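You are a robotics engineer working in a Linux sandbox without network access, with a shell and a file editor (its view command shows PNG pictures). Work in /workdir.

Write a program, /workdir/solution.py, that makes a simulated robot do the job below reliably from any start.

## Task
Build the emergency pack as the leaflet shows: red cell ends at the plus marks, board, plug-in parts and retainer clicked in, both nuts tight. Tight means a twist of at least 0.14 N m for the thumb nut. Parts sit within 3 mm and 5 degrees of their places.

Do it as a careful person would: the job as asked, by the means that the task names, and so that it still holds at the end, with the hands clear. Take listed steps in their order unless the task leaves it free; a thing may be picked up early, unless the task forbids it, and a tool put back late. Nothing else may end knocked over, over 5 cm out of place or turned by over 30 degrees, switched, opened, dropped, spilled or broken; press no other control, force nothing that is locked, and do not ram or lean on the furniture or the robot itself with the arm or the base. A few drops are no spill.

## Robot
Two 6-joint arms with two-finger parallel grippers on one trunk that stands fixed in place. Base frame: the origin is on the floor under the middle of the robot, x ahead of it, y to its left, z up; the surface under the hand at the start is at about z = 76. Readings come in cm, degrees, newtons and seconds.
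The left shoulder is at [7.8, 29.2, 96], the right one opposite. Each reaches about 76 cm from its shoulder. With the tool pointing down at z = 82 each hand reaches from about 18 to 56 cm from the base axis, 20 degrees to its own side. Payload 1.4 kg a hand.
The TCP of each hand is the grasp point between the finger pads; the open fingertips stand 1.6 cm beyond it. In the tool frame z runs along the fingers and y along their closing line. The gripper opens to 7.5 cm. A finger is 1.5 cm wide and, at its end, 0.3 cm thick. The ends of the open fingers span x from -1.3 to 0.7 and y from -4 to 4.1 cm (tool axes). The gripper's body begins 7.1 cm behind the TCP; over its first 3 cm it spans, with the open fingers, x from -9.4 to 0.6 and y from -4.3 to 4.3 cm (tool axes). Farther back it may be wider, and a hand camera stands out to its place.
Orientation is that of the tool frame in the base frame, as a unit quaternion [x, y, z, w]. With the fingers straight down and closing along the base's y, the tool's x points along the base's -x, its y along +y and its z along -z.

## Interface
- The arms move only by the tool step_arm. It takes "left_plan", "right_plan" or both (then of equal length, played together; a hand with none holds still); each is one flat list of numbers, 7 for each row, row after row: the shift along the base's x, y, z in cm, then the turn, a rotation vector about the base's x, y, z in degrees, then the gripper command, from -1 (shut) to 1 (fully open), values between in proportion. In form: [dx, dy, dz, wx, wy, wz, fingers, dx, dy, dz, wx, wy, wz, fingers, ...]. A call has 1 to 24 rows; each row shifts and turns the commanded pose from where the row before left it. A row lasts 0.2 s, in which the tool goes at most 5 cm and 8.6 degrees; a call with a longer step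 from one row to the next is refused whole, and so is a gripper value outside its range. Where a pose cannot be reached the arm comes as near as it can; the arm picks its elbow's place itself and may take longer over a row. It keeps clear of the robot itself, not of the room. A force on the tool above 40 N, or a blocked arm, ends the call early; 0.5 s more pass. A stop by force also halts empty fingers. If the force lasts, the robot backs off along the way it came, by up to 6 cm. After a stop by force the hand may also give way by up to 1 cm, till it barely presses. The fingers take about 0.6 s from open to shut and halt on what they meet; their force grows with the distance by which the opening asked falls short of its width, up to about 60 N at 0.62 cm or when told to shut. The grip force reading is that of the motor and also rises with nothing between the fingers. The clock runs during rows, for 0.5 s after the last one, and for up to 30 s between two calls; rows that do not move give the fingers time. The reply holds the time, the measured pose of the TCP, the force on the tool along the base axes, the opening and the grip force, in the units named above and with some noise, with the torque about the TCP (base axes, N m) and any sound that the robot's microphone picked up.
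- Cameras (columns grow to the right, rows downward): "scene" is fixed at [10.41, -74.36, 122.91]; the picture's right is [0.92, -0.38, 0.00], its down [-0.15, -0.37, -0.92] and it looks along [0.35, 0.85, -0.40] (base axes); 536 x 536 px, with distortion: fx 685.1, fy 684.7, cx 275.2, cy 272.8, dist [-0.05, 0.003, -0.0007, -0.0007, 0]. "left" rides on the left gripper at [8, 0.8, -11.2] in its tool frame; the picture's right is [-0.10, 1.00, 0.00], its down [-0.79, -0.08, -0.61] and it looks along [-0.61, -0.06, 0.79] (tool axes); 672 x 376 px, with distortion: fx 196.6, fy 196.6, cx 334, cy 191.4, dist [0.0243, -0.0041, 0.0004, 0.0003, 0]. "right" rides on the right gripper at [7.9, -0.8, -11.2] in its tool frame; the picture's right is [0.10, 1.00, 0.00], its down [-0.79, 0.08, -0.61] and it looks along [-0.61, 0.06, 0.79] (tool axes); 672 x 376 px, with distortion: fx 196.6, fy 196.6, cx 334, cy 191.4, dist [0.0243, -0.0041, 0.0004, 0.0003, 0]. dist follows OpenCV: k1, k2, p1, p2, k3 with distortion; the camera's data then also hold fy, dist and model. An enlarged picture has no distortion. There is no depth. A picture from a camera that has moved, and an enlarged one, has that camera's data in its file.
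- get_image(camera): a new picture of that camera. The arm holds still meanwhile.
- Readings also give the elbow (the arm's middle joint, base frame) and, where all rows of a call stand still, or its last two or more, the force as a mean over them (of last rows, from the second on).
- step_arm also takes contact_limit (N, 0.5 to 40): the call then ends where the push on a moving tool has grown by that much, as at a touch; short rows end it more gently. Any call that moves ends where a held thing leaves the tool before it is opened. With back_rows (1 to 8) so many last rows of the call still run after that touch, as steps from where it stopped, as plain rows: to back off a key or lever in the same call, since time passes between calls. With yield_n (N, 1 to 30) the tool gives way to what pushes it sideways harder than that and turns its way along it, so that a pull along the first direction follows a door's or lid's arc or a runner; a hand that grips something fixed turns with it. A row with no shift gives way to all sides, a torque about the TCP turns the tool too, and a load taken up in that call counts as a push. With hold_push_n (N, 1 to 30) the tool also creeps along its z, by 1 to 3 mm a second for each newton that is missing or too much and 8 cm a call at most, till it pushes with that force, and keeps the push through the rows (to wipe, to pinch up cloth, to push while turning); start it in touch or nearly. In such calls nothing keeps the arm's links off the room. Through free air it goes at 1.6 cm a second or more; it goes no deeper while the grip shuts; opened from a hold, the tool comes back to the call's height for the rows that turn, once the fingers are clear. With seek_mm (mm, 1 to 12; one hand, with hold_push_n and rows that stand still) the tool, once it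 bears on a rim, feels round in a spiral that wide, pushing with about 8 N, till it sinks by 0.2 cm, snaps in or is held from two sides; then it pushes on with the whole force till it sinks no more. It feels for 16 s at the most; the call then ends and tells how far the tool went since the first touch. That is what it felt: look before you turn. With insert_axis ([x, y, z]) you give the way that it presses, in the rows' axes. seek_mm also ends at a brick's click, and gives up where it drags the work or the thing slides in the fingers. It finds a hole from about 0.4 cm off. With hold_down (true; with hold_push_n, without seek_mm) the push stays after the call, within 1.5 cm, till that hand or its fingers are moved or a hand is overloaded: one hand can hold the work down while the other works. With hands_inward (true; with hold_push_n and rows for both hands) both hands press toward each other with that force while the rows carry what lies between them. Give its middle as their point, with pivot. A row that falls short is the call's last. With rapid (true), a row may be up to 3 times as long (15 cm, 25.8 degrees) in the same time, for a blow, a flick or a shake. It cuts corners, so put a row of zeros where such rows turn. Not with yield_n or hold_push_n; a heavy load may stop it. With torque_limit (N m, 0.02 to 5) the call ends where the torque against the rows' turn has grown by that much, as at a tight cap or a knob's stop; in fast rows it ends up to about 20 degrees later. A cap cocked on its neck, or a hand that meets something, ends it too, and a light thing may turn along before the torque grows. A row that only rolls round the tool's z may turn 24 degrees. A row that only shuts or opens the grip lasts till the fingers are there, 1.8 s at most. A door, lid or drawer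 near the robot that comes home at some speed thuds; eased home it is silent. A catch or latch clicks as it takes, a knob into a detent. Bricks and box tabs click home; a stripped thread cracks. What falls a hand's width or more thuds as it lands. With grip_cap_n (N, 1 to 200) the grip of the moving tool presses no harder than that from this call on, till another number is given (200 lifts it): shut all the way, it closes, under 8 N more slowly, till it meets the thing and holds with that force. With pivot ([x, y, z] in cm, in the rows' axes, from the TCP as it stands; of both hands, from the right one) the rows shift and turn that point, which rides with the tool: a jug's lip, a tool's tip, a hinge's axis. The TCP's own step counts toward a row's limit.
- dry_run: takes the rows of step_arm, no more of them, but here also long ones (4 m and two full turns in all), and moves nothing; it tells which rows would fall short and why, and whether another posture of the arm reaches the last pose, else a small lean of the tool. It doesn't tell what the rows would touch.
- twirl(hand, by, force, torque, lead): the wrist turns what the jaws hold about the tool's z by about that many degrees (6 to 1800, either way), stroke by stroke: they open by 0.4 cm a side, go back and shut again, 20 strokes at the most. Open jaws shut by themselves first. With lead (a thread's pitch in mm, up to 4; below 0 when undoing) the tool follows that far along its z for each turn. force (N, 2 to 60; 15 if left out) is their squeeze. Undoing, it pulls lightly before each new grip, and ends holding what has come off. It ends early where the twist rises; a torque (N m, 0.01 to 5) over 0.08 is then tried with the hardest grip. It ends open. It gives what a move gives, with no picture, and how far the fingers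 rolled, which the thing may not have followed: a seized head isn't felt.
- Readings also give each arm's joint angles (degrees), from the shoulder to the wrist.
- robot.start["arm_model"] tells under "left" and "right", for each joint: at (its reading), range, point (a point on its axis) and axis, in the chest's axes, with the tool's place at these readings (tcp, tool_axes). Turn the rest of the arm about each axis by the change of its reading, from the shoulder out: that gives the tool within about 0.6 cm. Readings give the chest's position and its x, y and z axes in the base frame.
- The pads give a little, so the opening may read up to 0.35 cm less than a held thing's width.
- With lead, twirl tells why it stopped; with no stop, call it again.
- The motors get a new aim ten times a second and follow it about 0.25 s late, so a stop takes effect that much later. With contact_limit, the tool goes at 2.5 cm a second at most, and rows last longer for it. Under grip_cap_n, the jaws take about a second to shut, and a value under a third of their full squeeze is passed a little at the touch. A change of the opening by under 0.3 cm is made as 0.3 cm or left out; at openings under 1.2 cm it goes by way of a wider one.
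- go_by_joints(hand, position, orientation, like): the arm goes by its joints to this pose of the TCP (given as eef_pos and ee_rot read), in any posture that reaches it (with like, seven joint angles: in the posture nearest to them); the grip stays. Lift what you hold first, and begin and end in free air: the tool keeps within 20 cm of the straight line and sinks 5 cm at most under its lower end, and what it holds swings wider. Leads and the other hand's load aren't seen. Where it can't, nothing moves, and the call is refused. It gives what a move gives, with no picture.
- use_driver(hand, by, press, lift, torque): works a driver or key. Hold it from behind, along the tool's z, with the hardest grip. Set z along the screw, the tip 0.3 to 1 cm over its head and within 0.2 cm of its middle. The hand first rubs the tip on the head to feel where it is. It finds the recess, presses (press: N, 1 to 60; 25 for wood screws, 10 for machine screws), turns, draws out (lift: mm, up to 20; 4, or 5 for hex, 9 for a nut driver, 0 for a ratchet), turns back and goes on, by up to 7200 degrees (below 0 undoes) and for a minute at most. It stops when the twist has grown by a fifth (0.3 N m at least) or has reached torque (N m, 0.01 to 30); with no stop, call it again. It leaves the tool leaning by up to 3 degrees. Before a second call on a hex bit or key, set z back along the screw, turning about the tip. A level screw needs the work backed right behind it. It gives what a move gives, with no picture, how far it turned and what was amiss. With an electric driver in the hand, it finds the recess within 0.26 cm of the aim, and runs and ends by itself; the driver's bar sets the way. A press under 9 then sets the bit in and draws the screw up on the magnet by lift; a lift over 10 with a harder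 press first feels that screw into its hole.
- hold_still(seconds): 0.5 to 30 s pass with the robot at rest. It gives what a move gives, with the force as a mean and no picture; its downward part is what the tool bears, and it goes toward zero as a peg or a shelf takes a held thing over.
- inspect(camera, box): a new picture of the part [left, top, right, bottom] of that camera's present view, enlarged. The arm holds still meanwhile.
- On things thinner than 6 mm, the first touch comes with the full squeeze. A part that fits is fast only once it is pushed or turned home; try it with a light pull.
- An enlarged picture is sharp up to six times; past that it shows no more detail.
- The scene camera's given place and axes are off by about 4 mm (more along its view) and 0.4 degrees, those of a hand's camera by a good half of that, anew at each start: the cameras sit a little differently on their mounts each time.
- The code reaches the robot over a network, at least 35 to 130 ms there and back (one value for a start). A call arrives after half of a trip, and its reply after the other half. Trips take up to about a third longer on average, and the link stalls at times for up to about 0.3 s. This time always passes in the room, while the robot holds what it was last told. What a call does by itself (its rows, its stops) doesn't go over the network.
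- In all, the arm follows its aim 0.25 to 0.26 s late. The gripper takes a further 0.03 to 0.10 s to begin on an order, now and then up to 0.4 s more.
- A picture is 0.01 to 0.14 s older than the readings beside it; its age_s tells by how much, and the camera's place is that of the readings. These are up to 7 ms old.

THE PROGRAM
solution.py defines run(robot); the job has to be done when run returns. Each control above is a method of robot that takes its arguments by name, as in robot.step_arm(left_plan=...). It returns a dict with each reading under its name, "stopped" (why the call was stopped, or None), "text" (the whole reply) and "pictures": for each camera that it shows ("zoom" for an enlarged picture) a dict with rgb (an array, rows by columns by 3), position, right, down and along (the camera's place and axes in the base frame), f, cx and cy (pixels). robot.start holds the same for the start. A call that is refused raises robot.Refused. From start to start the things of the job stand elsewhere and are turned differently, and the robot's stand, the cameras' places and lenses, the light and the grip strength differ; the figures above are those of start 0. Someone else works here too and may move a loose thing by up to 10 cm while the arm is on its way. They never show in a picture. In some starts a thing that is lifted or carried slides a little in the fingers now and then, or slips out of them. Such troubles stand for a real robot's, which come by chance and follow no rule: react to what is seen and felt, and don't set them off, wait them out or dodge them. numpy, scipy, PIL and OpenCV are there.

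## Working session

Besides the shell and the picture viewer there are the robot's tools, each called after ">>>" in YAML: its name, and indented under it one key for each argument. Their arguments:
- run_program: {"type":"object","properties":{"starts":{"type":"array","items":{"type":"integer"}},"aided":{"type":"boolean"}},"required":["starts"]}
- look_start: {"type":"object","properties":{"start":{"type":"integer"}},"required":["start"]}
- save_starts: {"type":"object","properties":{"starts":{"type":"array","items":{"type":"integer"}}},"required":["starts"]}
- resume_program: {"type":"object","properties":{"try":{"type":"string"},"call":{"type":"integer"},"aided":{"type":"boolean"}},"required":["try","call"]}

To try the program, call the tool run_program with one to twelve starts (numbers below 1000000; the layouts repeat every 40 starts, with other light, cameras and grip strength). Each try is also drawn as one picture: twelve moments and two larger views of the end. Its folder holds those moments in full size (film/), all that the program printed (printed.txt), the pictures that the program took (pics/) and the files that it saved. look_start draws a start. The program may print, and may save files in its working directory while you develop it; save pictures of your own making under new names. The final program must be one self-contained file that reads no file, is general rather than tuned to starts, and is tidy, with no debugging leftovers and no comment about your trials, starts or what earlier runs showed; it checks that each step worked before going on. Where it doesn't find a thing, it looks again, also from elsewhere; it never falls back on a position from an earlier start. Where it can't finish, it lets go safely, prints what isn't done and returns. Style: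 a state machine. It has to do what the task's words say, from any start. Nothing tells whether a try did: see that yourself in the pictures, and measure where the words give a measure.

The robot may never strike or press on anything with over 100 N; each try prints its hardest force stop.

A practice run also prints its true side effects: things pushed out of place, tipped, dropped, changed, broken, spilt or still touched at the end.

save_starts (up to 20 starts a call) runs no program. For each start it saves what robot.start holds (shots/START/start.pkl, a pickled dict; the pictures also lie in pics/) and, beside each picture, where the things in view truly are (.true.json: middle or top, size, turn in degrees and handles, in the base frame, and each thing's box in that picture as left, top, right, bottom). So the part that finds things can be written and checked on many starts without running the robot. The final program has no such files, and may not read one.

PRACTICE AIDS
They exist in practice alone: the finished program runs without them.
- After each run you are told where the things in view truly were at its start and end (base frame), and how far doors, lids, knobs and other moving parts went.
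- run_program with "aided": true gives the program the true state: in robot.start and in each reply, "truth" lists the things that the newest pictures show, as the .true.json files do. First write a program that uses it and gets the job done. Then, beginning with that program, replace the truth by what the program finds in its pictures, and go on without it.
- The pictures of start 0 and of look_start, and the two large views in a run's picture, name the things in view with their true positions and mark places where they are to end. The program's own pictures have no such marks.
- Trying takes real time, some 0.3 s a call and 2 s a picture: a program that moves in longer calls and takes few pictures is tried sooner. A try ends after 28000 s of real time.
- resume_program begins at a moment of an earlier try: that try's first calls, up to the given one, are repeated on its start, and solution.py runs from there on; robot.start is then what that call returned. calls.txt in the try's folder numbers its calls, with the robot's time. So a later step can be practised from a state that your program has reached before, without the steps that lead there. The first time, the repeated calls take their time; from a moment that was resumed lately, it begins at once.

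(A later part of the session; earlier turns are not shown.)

```bash
cd /workdir && ls && wc -l src/*.py && cat src/a_geometry.py src/b_shapes.py
```

```text
__pycache__
build.py
cfg.txt
dev.py
devlib.py
ex2.py
exlib.py
hooks.py
metro.py
mont.py
off.py
pics
py
runs
shots
sol.py
solution.py
src
start0
summ.py
tmp
  164 src/a_geometry.py
  142 src/b_shapes.py
  127 src/c_models.py
  252 src/d_vision.py
  153 src/e_arm.py
  167 src/f_parts.py
  178 src/g_planning.py
  102 src/h_calibration.py
  259 src/i_colours.py
  103 src/j_bench.py
  179 src/k_robot.py
   63 src/m_job.py
 1889 total
import enum
import itertools
import math

import cv2
import numpy as np
from scipy.spatial import cKDTree
from scipy.spatial.transform import Rotation

# ---------------------------------------------------------------- geometry
# Lengths are in cm and angles in degrees. A pose is a 4 x 4 matrix.

TABLE_Z = 76.0
X, Y, Z = np.eye(3)


def unit(v):
    v = np.asarray(v, float)
    return v / max(np.linalg.norm(v), 1e-12)


def grid(*axes):
    return np.stack(np.meshgrid(*axes, indexing="ij"), -1).reshape(-1, len(axes)).astype(float)


def rot(vector):
    """Rotation matrix of a rotation vector."""
    return cv2.Rodrigues(np.radians(np.asarray(vector, float)))[0]


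def rotvec(matrix):
    return np.degrees(Rotation.from_matrix(matrix[:3, :3]).as_rotvec())


def rx(a):
    c, s = math.cos(math.radians(a)), math.sin(math.radians(a))
    return np.array([[1, 0, 0], [0, c, -s], [0, s, c]])


def ry(a):
    c, s = math.cos(math.radians(a)), math.sin(math.radians(a))
    return np.array([[c, 0, s], [0, 1, 0], [-s, 0, c]])


def rz(a):
    c, s = math.cos(math.radians(a)), math.sin(math.radians(a))
    return np.array([[c, -s, 0], [s, c, 0], [0, 0, 1]])


def pose(position=(0, 0, 0), rotation=None):
    T = np.eye(4)
    T[:3, 3] = position
    if rotation is not None:
        T[:3, :3] = rotation
    return T


def inv(T):
    return pose(-T[:3, :3].T @ T[:3, 3], T[:3, :3].T)


def apply(T, points):
    return np.asarray(points, float) @ T[:3, :3].T + T[:3, 3]


def shifted(T, by):
    return pose(T[:3, 3] + by, T[:3, :3])


def gap(A, B):
    """Shift and turn, in the outer axes, that take pose A to pose B."""
    return B[:3, 3] - A[:3, 3], rotvec(B[:3, :3] @ A[:3, :3].T)


def wrap(angle):
    return (angle + 180.0) % 360.0 - 180.0


def heading(v):
    return math.degrees(math.atan2(v[1], v[0]))


def angle_between(a, b):
    return math.degrees(math.acos(np.clip(unit(a) @ unit(b), -1, 1)))


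def tool_down(yaw=0.0, lean=0.0):
    """Tool axes with the camera behind the heading `yaw`; `lean` swings the fingers ahead."""
    return rz(yaw) @ ry(180.0 - lean)


# -------------------------------------------------------------- kinematics

SIDE = {"left": -1.0, "right": 1.0}
JOINT_LOW = np.array([-148.0, -88.0, 20.0, -88.0, 2.0, -118.0])
JOINT_HIGH = np.array([173.0, 118.0, 175.0, 88.0, 178.0, 118.0])
SHOULDER_OUT, UPPER_ARM, WRIST_LINK = 2.0, 26.4, 7.4
FOREARM = np.array([-6.0, 0.0, 24.5])
WRIST_TO_TCP = np.array([4.45, 0.0, 16.6])


def arm_base(side):
    return np.array([6.0, -30.0 * SIDE[side], 96.0])


def arm_frames(side, q):
    """Places and axes of the six joints, and the pose of the tool."""
    s = SIDE[side]
    R1 = rz(s * q[0])
    R2, R3, R4 = (R1 @ ry(sum(q[1:k])) for k in (2, 3, 4))
    R5 = R4 @ rx(s * (q[4] - 90.0))
    R6 = R5 @ rz(s * q[5])
    p1 = arm_base(side)
    p2 = p1 + R1[:, 0] * SHOULDER_OUT
    p3 = p2 + R2[:, 2] * UPPER_ARM
    p4 = p3 + R3 @ FOREARM
    p5 = p4 + R4[:, 2] * WRIST_LINK
    points = np.array([p1, p2, p3, p4, p5, p5])
    axes = np.array([s * Z, R1[:, 1], R1[:, 1], R1[:, 1], s * R4[:, 0], s * R5[:, 2]])
    return points, axes, pose(p5 + R6 @ WRIST_TO_TCP, R6)


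def forward(side, q):
    return arm_frames(side, q)[2]


def inverse(side, T):
    """Joint angles (elbow up) for one tool pose or an array of them; NaN beyond the arm's length."""
    s, R = SIDE[side], T[..., :3, :3]
    wrist = T[..., :3, 3] - R @ WRIST_TO_TCP - arm_base(side)
    radius, azimuth = np.hypot(wrist[..., 0], wrist[..., 1]), np.arctan2(wrist[..., 1], wrist[..., 0])
    c, n = np.cos(azimuth)[..., None], np.sin(azimuth)[..., None]
    ahead, aside = c * R[..., 0, :] + n * R[..., 1, :], c * R[..., 1, :] - n * R[..., 0, :]
    swing = -np.arcsin(np.clip(aside[..., 2], -1, 1))
    pitch = np.arctan2(ahead[..., 2], R[..., 2, 2]) % (2 * math.pi)
    roll = np.arctan2(aside[..., 0], aside[..., 1])
    out = radius - SHOULDER_OUT - WRIST_LINK * np.sin(pitch)
    up = wrist[..., 2] - WRIST_LINK * np.cos(pitch)
    fore = np.linalg.norm(FOREARM)
    cosine = (out * out + up * up - UPPER_ARM ** 2 - fore ** 2) / (2 * UPPER_ARM * fore)
    bend = np.arccos(np.where(np.abs(cosine) <= 1, cosine, np.nan))
    q2 = np.arctan2(out, up) - np.arctan2(fore * np.sin(bend), UPPER_ARM + fore * np.cos(bend))
    q3 = bend - math.atan2(FOREARM[0], FOREARM[2])
    return np.degrees(np.stack([s * azimuth, q2, q3, pitch - q2 - q3, math.pi / 2 + s * swing, s * roll], -1))


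def joint_room(side, T):
    """Degrees left to the nearest joint limit at a tool pose; negative where out of reach."""
    q = inverse(side, T)
    return np.nan_to_num(np.minimum(q - JOINT_LOW, JOINT_HIGH - q).min(-1), nan=-99.0)


def gravity_torques(side, q):
    """Rough torques (N m) that the arm's own weight puts on its joints."""
    p, axes, T = arm_frames(side, q)
    centres = np.array([(p[1] + p[2]) / 2, (p[2] + p[3]) / 2, (p[3] + p[4]) / 2, apply(T, [-3, 0, -11])])
    weights = np.array([9.8, 7.8, 3.9, 6.9]) * (np.array([1, 2, 3, 5]) >= np.arange(6)[:, None])
    lever = (weights[:, :, None] * (centres - p[:, None])).sum(1) / 100
    return lever[:, 0] * axes[:, 1] - lever[:, 1] * axes[:, 0]


def camera_mount(side):
    """The drawn pose of a hand's camera (x right, y down, z ahead) in its tool frame."""
    return pose([7.95, -0.77 * SIDE[side], -11.22], rz(-5.6 * SIDE[side]) @ ry(-37.7) @ rz(90))


# ------------------------------------------------------------------ shapes

def rectangle(x0, x1, y0, y1, z):
    return np.array([[x0, y0, z], [x1, y0, z], [x1, y1, z], [x0, y1, z]], float)


def circle(x, y, radius, z, count=20):
    a = np.arange(count) * 2 * math.pi / count
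    return np.column_stack([x + radius * np.cos(a), y + radius * np.sin(a), np.full(count, z)])


class Shape:
    """A thing as convex solids, which hide what lies behind them, and the edges a camera sees."""

    def __init__(self):
        self.edges = []      # start, end, the normals of both faces, and whether it is rounded
        self.solids = []     # corners and bounding planes
        self._arrays = None

    def prism(self, bottom, top, rounded=False, edges=True, foot=True, head=True):
        bottom, top = np.asarray(bottom, float), np.asarray(top, float)
        corners = np.vstack([bottom, top])
        middle = corners.mean(0)

        def plane(a, b, c):
            n = unit(np.cross(b - a, c - a))
            n = n if n @ (a - middle) > 0 else -n
            return np.append(n, n @ a)

        count = len(bottom)
        low, high = plane(*bottom[:3]), plane(*top[:3])
        sides = [plane(bottom[i], bottom[(i + 1) % count], top[i]) for i in range(count)]
        self.solids.append((corners, np.array([low, high] + sides)))
        for i in range(count if edges else 0):
            j = (i + 1) % count
            self.edges.append((bottom[i], top[i], sides[i][:3], sides[i - 1][:3], rounded))
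            if foot:
                self.edges.append((bottom[i], bottom[j], sides[i][:3], low[:3], False))
            if head:
                self.edges.append((top[i], top[j], sides[i][:3], high[:3], False))
        return self

    def box(self, x0, x1, y0, y1, z0, z1, **options):
        return self.prism(rectangle(x0, x1, y0, y1, z0), rectangle(x0, x1, y0, y1, z1), **options)

    def block(self, x, y, half_x, half_y, z0, z1, **options):
        return self.box(x - half_x, x + half_x, y - half_y, y + half_y, z0, z1, **options)

    def cylinder(self, x, y, radius, z0, z1, **options):
        return self.prism(circle(x, y, radius, z0), circle(x, y, radius, z1), True, **options)

    def outline(self, corners, normal=Z):
        """A mark drawn on a face."""
        corners = np.asarray(corners, float)
        for a, b in zip(corners, np.roll(corners, -1, 0)):
            self.edges.append((a, b, normal, normal, False))
        return self

    def frame(self, x, y, half_x, half_y, wall, z0, z1, floor, bevel=0.1, drop=0.15):
        """Four walls round an opening whose mouth has these half sizes and narrows by a bevel."""
        def ring(grow, z):
            return rectangle(x - half_x - grow, x + half_x + grow, y - half_y - grow, y + half_y + grow, z)

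        foot, rim, mouth = ring(wall, z0), ring(wall, z1), ring(0, z1)
        throat, base = ring(-bevel, z1 - drop), ring(-bevel, floor)
        outward = np.array([-Y, X, Y, -X])
        for i, n in enumerate(outward):
            j, slope = (i + 1) % 4, unit(bevel * Z - drop * n)
            self.edges += [(foot[i], foot[j], n, n, False), (rim[i], rim[j], n, Z, False),
                           (foot[i], rim[i], n, outward[i - 1], False),
                           (mouth[i], mouth[j], slope, Z, False), (throat[i], throat[j], slope, -n, False),
                           (base[i], base[j], -n, -n, False)]
            section = [[foot[k], rim[k], mouth[k], throat[k], [*base[k][:2], z0]] for k in (i, j)]
            along = unit(rim[j] - rim[i])
            section = [p + np.outer((rim[k] - p) @ along, along) for k, p in zip((i, j), np.array(section))]
            self.prism(*section, edges=False)
        return self

    def add(self, other, T=np.eye(4), edges=True):
        R, t = T[:3, :3], T[:3, 3]
        if edges:
            self.edges += [(R @ a + t, R @ b + t, R @ m, R @ n, r) for a, b, m, n, r in other.edges]
        for corners, planes in other.solids:
            normals = planes[:, :3] @ R.T
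            self.solids.append((apply(T, corners), np.column_stack([normals, planes[:, 3] + normals @ t])))
        self._arrays = None
        return self

    def arrays(self):
        if self._arrays is None:
            columns = [np.array(column) for column in zip(*self.edges)]
            planes = np.vstack([p for _, p in self.solids]).astype(np.float32)
            firsts = np.cumsum([0] + [len(p) for _, p in self.solids[:-1]])
            self._arrays = columns, planes, firsts
        return self._arrays

    def corners(self):
        return np.vstack([c for c, _ in self.solids])

    def hides(self, points, eye, margin=-0.015):
        """Which points are out of sight from `eye`; `margin` swells the solids."""
        _, planes, firsts = self.arrays()
        height = points.astype(np.float32) @ planes[:, :3].T - (planes[:, 3] + np.float32(margin))
        rate = (eye - points).astype(np.float32) @ planes[:, :3].T
        rate[np.abs(rate) < 1e-6] = 1e-6
        cross = -height / rate
        enter = np.maximum.reduceat(np.where(rate < 0, cross, 0), firsts, axis=1)
        leave = np.minimum.reduceat(np.where(rate > 0, cross, 1), firsts, axis=1)
        return (enter < leave).any(1)

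    def depth_inside(self, points):
        """How deep each point lies in the shape; outside it, minus about its distance."""
        _, planes, firsts = self.arrays()
        height = points @ planes[:, :3].T - planes[:, 3]
        return -np.maximum.reduceat(height, firsts, axis=1).min(1)

    def samples(self, eye, spacing):
        """Edge numbers and fractions of the points along the edges in sight from `eye`."""
        (a, b, m, n, rounded), _, _ = self.arrays()
        toward = eye - (a + b) / 2
        front_m, front_n = (m * toward).sum(1) > 0, (n * toward).sum(1) > 0
        usable = np.where(rounded, front_m != front_n, front_m | front_n)
        wanted = np.linalg.norm(b - a, axis=1) / spacing
        counts = np.diff(np.round(np.cumsum(wanted * usable)), prepend=0).astype(int)
        index = np.repeat(np.arange(len(a)), counts)
        fraction = (np.arange(len(index)) - np.repeat(np.cumsum(counts) - counts, counts) + 0.5) / counts[index]
        return index, fraction

    def points(self, index, fraction):
        """Those points, and the directions of their edges."""
        a, b = (column[index] for column in self.arrays()[0][:2])
        along = b - a
        return a + along * fraction[:, None], along / np.linalg.norm(along, axis=1)[:, None]

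    def ranks(self, index, eye):
        """How much contrast to expect of these edges: outlines, then painted marks, then creases."""
        a, _, m, n, _ = (column[index] for column in self.arrays()[0])
        outline = ((m * (eye - a)).sum(1) > 0) != ((n * (eye - a)).sum(1) > 0)
        bend = 1 - (m * n).sum(1)
        return np.where(outline, 2.0, np.where(bend < 1e-6, 1.0, bend))
```

```bash
cd /workdir && cat src/c_models.py src/f_parts.py
```

```text
# ------------------------------------------------------------------ models
# The case's origin is the middle of its underside; its +x end takes the board.

POST_X, STUD_TOP, POST_TOP = 12.7, 4.95, 3.6
CELL_BAY_X, CELL_PITCH, CELL_RADIUS = -7.5, 2.8, 0.725
BOARD_X, BOARD_Z = 4.4, 0.5
CELL_XS = [CELL_BAY_X + k * CELL_PITCH for k in (-1, 0, 1)]

# Plug-in parts: place along the board, half sizes of the plug.
PLUGS = {"selector": (-3.6, 0.4, 0.5), "fuse": (-5.8, 0.3, 1.15), "mains": (6.0, 0.35, 0.95),
         "lamp": (4.0, 0.35, 0.7), "button": (2.0, 0.3, 0.3)}


def add_clips(shape, x, floor, saddle):
    for y in (-1.75, 1.75):
        shape.block(x, y, 0.75, 0.254, floor, saddle)
        section = [(0.75, floor), (1.06, floor), (1.06, saddle + 0.9), (0.907, saddle + 0.9), (0.75, saddle + 0.68)]
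        for k in (-1, 1):
            shape.prism(*[[[x + k * u, v, z] for u, z in section] for v in (y - 0.254, y + 0.254)])


def add_plug(shape, x, half_x, half_y, length):
    tip = rectangle(x - half_x + 0.08, x + half_x - 0.08, 0.08 - half_y, half_y - 0.08, 0)
    shape.prism(tip, rectangle(x - half_x, x + half_x, -half_y, half_y, 0.12))
    return shape.block(x, 0, half_x, half_y, 0.12, length, foot=False)


def case_shape():
    shape = Shape().frame(0, 0, 13.79, 2.69, 0.21, 0, 1.3, 0.2, 0.095, 0.11)
    shape.box(-14, 14, -2.9, 2.9, 0, 0.2, edges=False)
    for k in (-1, 1):
        x = k * POST_X
        shape.cylinder(x, 0, 0.55, 0.2, POST_TOP).cylinder(x, 0, 0.25, POST_TOP, STUD_TOP - 0.15, head=False)
        shape.prism(circle(x, 0, 0.25, STUD_TOP - 0.15), circle(x, 0, 0.15, STUD_TOP), True, foot=False)
        section = [(7.04, 0.2), (7.35, 0.2), (7.35, 1.19), (7.2, 1.19), (7.04, 0.99)]
        shape.prism(*[[[BOARD_X + k * u, y, z] for u, z in section] for y in (-2.6, 2.6)])
        shape.box(BOARD_X - 7.04, BOARD_X + 7.04, *sorted((k * 1.9, k * 2.6)), 0.2, BOARD_Z)
        shape.frame(CELL_BAY_X + k * CELL_PITCH / 2, 0, 0.31, 0.71, 0.116, 0.2, 0.8, 0.2, 0.095, 0.11)
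    for x in CELL_XS:
        add_clips(shape, x, 0.2, 0.4)
        arm = np.array([[0.14, 0.14, 0], [0.59, 0.14, 0], [0.59, -0.14, 0]])
        shape.outline(np.vstack([arm @ rz(90 * k) for k in range(4)]) + [x, 0.82, 0.2])
    return shape


def board_shape():
    shape = Shape().block(0, 0, 7, 2.5, 0, 0.2).block(-0.8, 0, 1.09, 1.09, 0.2, 2.08)
    shape.block(-0.8, 0, 0.6, 1.11, 0.2, 2.1)
    for x, half_x, half_y in PLUGS.values():
        shape.frame(x, 0, half_x + 0.12, half_y + 0.12, 0.11, 0.2, 1.0, 0.2)
        shape.outline(rectangle(x - 0.86, x + 0.86, -half_y - 0.72, half_y + 0.72, 0.2))
    for x, y in ((-3.8, 1.8), (2.0, 1.8), (2.0, -1.8)):
        shape.cylinder(x, y, 0.4, 0.2, 0.88)
    return shape


def plug_shape(name):
    _, half_x, half_y = PLUGS[name]
    shape = add_plug(Shape(), 0, half_x, half_y, 0.7)
    if name != "button":
        return shape.block(0, 0, half_x + 0.2, half_y + 0.2, 0.7, 2.0)
    shape.cylinder(0, 0, 0.55, 0.7, 3.25)
    return shape.prism(circle(0, 0, 0.55, 3.25), circle(0, 0, 0.4, 3.4), True, foot=False)


def retainer_shape():
    shape = Shape().block(0, 0, 3.6, 0.9, 1.68, 1.95).block(0, 0, 1.8, 0.52, 1.95, 2.9)
    for k in (-1, 1):
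        add_plug(shape, k * CELL_PITCH / 2, 0.2, 0.6, 1.68)
    return shape


def cover_shape():
    shape = Shape().block(0, 0, 14, 2.9, 0, 2.6)
    for x, radius in ((-POST_X, 0.32), (POST_X, 0.32), (6.4, 0.67)):
        shape.outline(circle(x, 0, radius, 2.6))
    return shape.outline(rectangle(-10.5, 4.45, 0.67, 2.3, 2.6))


def nut_shape():
    return Shape().cylinder(0, 0, 1.08, 0, 1.3).outline(circle(0, 0, 0.27, 1.3, 12))


def cell_shape():
    """A cell lies along its y, with the red end at +y."""
    along_z = Shape().cylinder(0, 0, CELL_RADIUS, -2.5, 1.27).cylinder(0, 0, CELL_RADIUS, 1.27, 2.48)
    return Shape().add(along_z, pose(rotation=rx(-90)))


def rest_shape():
    shape = Shape().block(0, 0, 6.5, 3.2, 0, 0.4)
    for x in (-4, 0, 4):
        add_clips(shape, x, 0.4, 0.8)
    return shape


def block_shape():
    shape = Shape().block(0, 0, 10, 7, 0, 0.6)
    for x, name in zip(range(-8, 9, 4), ("fuse", "selector", "button", "lamp", "mains")):
        shape.frame(x, 3.5, PLUGS[name][1] + 0.05, PLUGS[name][2] + 0.05, 0.25, 0.6, 1.2, 0.6, 0.01, 0.1)
    for k in (-1, 1):
        shape.frame(k * CELL_PITCH / 2, -3.5, 0.25, 0.65, 0.25, 0.6, 1.2, 0.6, 0.01, 0.1)
    return shape


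# Sections of a finger in the tool frame: z, back x, front x, inner and outer y beyond half the opening.
FINGER = np.array([[1.6, -0.45, 0.62, 0.0, 0.28], [0.3, -1.62, 0.62, 0.0, 0.52],
                   [-1.16, -3.0, 0.63, 0.1, 0.76], [-4.5, -6.3, 0.63, 0.16, 2.16]])


def fingers_shape(opening):
    shape = Shape()
    for k in (-1, 1):
        sections = [rectangle(back, front, *sorted((k * (opening / 2 + inner), k * (opening / 2 + outer))), z)
                    for z, back, front, inner, outer in FINGER]
        for i in range(3):
            shape.prism(sections[i], sections[i + 1], foot=i == 0, head=False)
    shape.edges = [edge[:4] + (True,) for edge in shape.edges]
    return shape


GRIPPER_BODY = Shape().box(-9.4, 0.6, -4.3, 4.3, -14, -7.1).box(-7.5, 0.6, -5.9, 5.9, -7.1, -4.5)
SHAPES = {"case": case_shape(), "board": board_shape(), "retainer": retainer_shape(), "cover": cover_shape(),
          "nut": nut_shape(), "cell": cell_shape(), "rest": rest_shape(), "block": block_shape(),
          **{name: plug_shape(name) for name in PLUGS}}


# ------------------------------------------------------------------- parts

def finger_points():
    """Points on the rims of both fingers: x, z, side, share of the spare opening, and thickness."""
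    points = []
    for z in (1.6, 1.35, 1.1, 0.8, 0.5, 0.2, -0.2, -0.6, -1.1, -1.6, -2.2, -2.9, -3.7, -4.5):
        back, front, _, outer = (np.interp(-z, -FINGER[:, 0], FINGER[:, k]) for k in range(1, 5))
        for x in np.linspace(back, front, 4 if z == 1.6 else 2):
            points += [(x, z, side, share, share * outer) for side in (-1, 1) for share in (0, 0.5, 1)]
    return np.array(points).T


FINGER_POINTS = finger_points()
BODY_POINTS = np.vstack([grid([-9.4, 0.6], np.linspace(-4.3, 4.3, 6), [-7.1, -10.1, -14]),
                         grid(np.linspace(-7.9, -0.9, 5), [-4.3, 4.3], [-7.1]),
                         grid([-8.5, -0.5], [-4, 0, 4], [-18, -22]), grid([3, 5.5], [-1, 1], [-12]),
                         grid([-1.3, 1.3], [-2.1, 0, 2.1], [-2.2, 0.6]) @ ry(37.7) + [7.95, 0, -11.22]])


def place_fingers(widths, spare):
    """Finger points in the tool frame, as they sweep from `widths` to `spare` more on each side."""
    x, z, side, share, thickness = FINGER_POINTS
    y = side * (np.asarray(widths, float)[..., None] / 2 + share * spare + thickness)
    return np.stack(np.broadcast_arrays(x, y, z), -1)


def carried(poses, points):
    """Points given in the frames of an array of poses."""
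    return points @ poses[:, :3, :3].transpose(0, 2, 1) + poses[:, None, :3, 3]


class Kind:
    """What a sort of thing is like: how it can lie, its symmetry and where it can be pinched."""

    def __init__(self, name, rests, others=(), turns=(0,), spin=None, pinches=()):
        self.name, self.shape = name, SHAPES[name]
        self.rests = list(rests)                      # rotations in which it may be put down
        self.lies = self.rests + list(others)         # and in which it may be found
        self.turns = [pose(rotation=rz(a)) for a in turns]
        self.spin = spin                              # of a round thing: its axis, and one across it
        self.pinches = pinches                        # point, closing axis, width, depths, cost
        self.corners = self.shape.corners()
        low, high = self.corners.min(0), self.corners.max(0)
        self.centre, self.radius = (low + high) / 2, float(np.linalg.norm(high - low) / 2)
        self.hull = grid(*[np.linspace(a, b, 2 + int((b - a) / 1.5)) for a, b in zip(low, high)])
        self._grasps = None

    def lying(self, rotation, place, floor=TABLE_Z):
        """Its pose when it lies so turned, with its middle over `place`."""
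        middle = rotation @ self.centre
        return pose([place[0] - middle[0], place[1] - middle[1], floor - (self.corners @ rotation[2]).min()], rotation)

    def turn_between(self, A, B):
        """The angle between two poses, leaving out turns that make no difference."""
        if self.name in ("cell", "nut"):
            return angle_between(A[:3, :3] @ self.spin[0], B[:3, :3] @ self.spin[0])
        return min(np.linalg.norm(gap(A, B @ turn)[1]) for turn in self.turns)

    def squared(self, T, across=None):
        """The pose of a round thing, spun till its cross axis is level or lies along `across`."""
        if self.spin is None:
            return T
        axis, cross = (T[:3, :3] @ v for v in self.spin)
        if across is None and abs(axis[2]) > 0.8:
            return T
        wanted = np.cross(axis, Z) if across is None else across
        angle = math.degrees(math.atan2(np.cross(cross, wanted) @ axis, cross @ wanted))
        return T @ pose(rotation=rot(self.spin[0] * angle))

    def grasps(self):
        """Tool poses in the thing's frame, with their widths and costs."""
        if self._grasps is None:
            found = []
            for point, axis, width, depths, cost in self.pinches:
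                first = unit(np.cross(axis, Z)) if abs(axis[2]) < 0.9 else X
                for angle, sign, depth in itertools.product(range(0, 360, 5), (-1, 1), depths):
                    z, y = rot(axis * angle) @ first, sign * axis
                    if self.rests[1:] or self.lies[1:] or self.spin or z[2] < -0.55:
                        R = np.column_stack([np.cross(y, z), y, z])
                        tip = [0.0 if self.name == "nut" else 0.085, 0.0, 1.6 - depth]
                        found.append((pose(point - R @ tip, R), width, cost + max(depths) - depth))
            poses, widths, costs = (np.array(column) for column in zip(*found))
            hand = np.concatenate([place_fingers(widths + 0.26, 0.3),
                                   np.broadcast_to(BODY_POINTS, (len(poses),) + BODY_POINTS.shape)], 1)
            free = np.array([self.shape.depth_inside(p).max() < -0.08 for p in carried(poses, hand)])
            self._grasps = poses[free], widths[free], costs[free]
        return self._grasps


def all_kinds():
    level, on_head = np.eye(3), rx(180)
    wide, narrow = [ry(90), ry(-90)], [rx(90), rx(-90)]
    around = [rz(a) @ X for a in range(0, 180, 30)]
    kinds = [Kind("rest", [level]), Kind("block", [level])]
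    for name, (_, half_x, half_y) in PLUGS.items():
        if name == "button":
            pinches = [((0, 0, z), axis, 1.1, depths, cost) for axis in (X, Y)
                       for z, depths, cost in ((2.0, (0.0, 0.2, 0.35), 0.0), (2.7, (0.3,), 0.2))]
            pinches.append(((0, 0, 1.7), Z, 3.4, (0.0, 0.3), 1.5))
            kinds.append(Kind(name, [level] + wide, [on_head], range(0, 360, 90), (Z, Y), pinches))
        else:
            pinches = [((0, 0, 1.35), Y, 2 * half_y + 0.4, (0.0, 0.15, 0.3), 0.0),
                       ((0, 0, 1.35), X, 2 * half_x + 0.4, (0.0, 0.3), 0.0), ((0, 0, 1.0), Z, 2.0, (0.0, 0.3), 1.0)]
            kinds.append(Kind(name, [level] + wide, [narrow[0], on_head], (0, 180), None, pinches))
    pinches = [((0, 0, 2.5), X, 3.6, (0.0, 0.15, 0.3), 0.0), ((0, 0, 2.5), Y, 1.04, (0.3,), 0.0),
               ((0, 0, 0.85), X, 3.2, (0.0, 0.35), 0.5), ((0, 0, 2.29), Z, 1.22, (0.3,), 1.5)]
    kinds.append(Kind("retainer", [level] + narrow, [on_head], (0, 180), None, pinches))
    pinches = [((0, 0, 0), X, 2 * CELL_RADIUS, (0.22, 0.45), 0.0), ((0, 0, 0), Y, 5.1, (0.1, 0.4), 1.0)]
    kinds.append(Kind("cell", [level], [], (0,), (Y, X), pinches))
    pinches = [((0, 0, 0.65), axis, 2.16, (0.0, 0.35), 0.0) for axis in around] + [((0, 0, 0.65), Z, 1.3, (0.4,), 1.0)]
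    kinds.append(Kind("nut", [level], [wide[0]], range(0, 360, 30), (Z, Y), pinches))
    pinches = [((-0.8, 0, 1.5), axis, 2.2, (0.1, 0.4, 0.8), 0.0) for axis in (X, Y)]
    kinds.append(Kind("board", [level], pinches=pinches))
    pinches = [((x, 0, 1.5), Y, 5.8, (0.3, 0.9), 0.15 * abs(x)) for x in range(-8, 9, 4)]
    kinds.append(Kind("cover", [level], pinches=pinches))
    pinches = [((x, 0, 0.7), Y, 5.8, (0.1, 0.5), 0.1 * abs(x)) for x in range(-8, 9, 4)]
    pinches += [((k * POST_X, 0, 2.8), axis, 1.1, (0.5,), 2.0) for k in (-1, 1) for axis in around]
    kinds.append(Kind("case", [level], pinches=pinches))
    return {kind.name: kind for kind in kinds}


KINDS = all_kinds()


class Thing:
    """A thing on the bench. A part has a seat: its pose, when fitted, in the frame of its host."""

    def __init__(self, name, kind, host=None, seat=None):
        self.name, self.kind = name, KINDS[kind]
        self.host, self.seat = host, seat
        self.seen = None         # its pose when last seen loose; None while it is lost
        self.missing = False     # whether the search for it was given up
        self.fitted = False
        self.in_hand = None      # its pose in the tool frame while it is held

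    @property
    def pose(self):
        return self.home if self.fitted else self.seen

    def move(self, T):
        """Note a new pose; a fitted part takes its host along."""
        if self.fitted:
            self.host.move(T @ inv(self.seat))
        else:
            self.seen = T

    @property
    def middle(self):
        return apply(self.pose, self.kind.centre)

    @property
    def home(self):
        return self.host.pose @ self.seat


def all_things():
    """The case, its parts in the leaflet's order, and the fixtures."""
    case = Thing("case", "case")
    board = Thing("board", "board", case, pose([BOARD_X, 0, BOARD_Z]))
    things = [case, board] + [Thing(name, name, board, pose([x, 0, 0.3])) for name, (x, _, _) in PLUGS.items()]
    things += [Thing(f"cell {k + 1}", "cell", case, pose([x, 0, 0.4 + CELL_RADIUS])) for k, x in enumerate(CELL_XS)]
    things += [Thing("retainer", "retainer", case, pose([CELL_BAY_X, 0, 0.2])),
               Thing("cover", "cover", case, pose([0, 0, 1.3]))]
    things += [Thing(f"nut {k + 1}", "nut", case, pose([x, 0, 3.9])) for k, x in enumerate((POST_X, -POST_X))]
    return {thing.name: thing for thing in things + [Thing("rest", "rest"), Thing("block", "block")]}
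```

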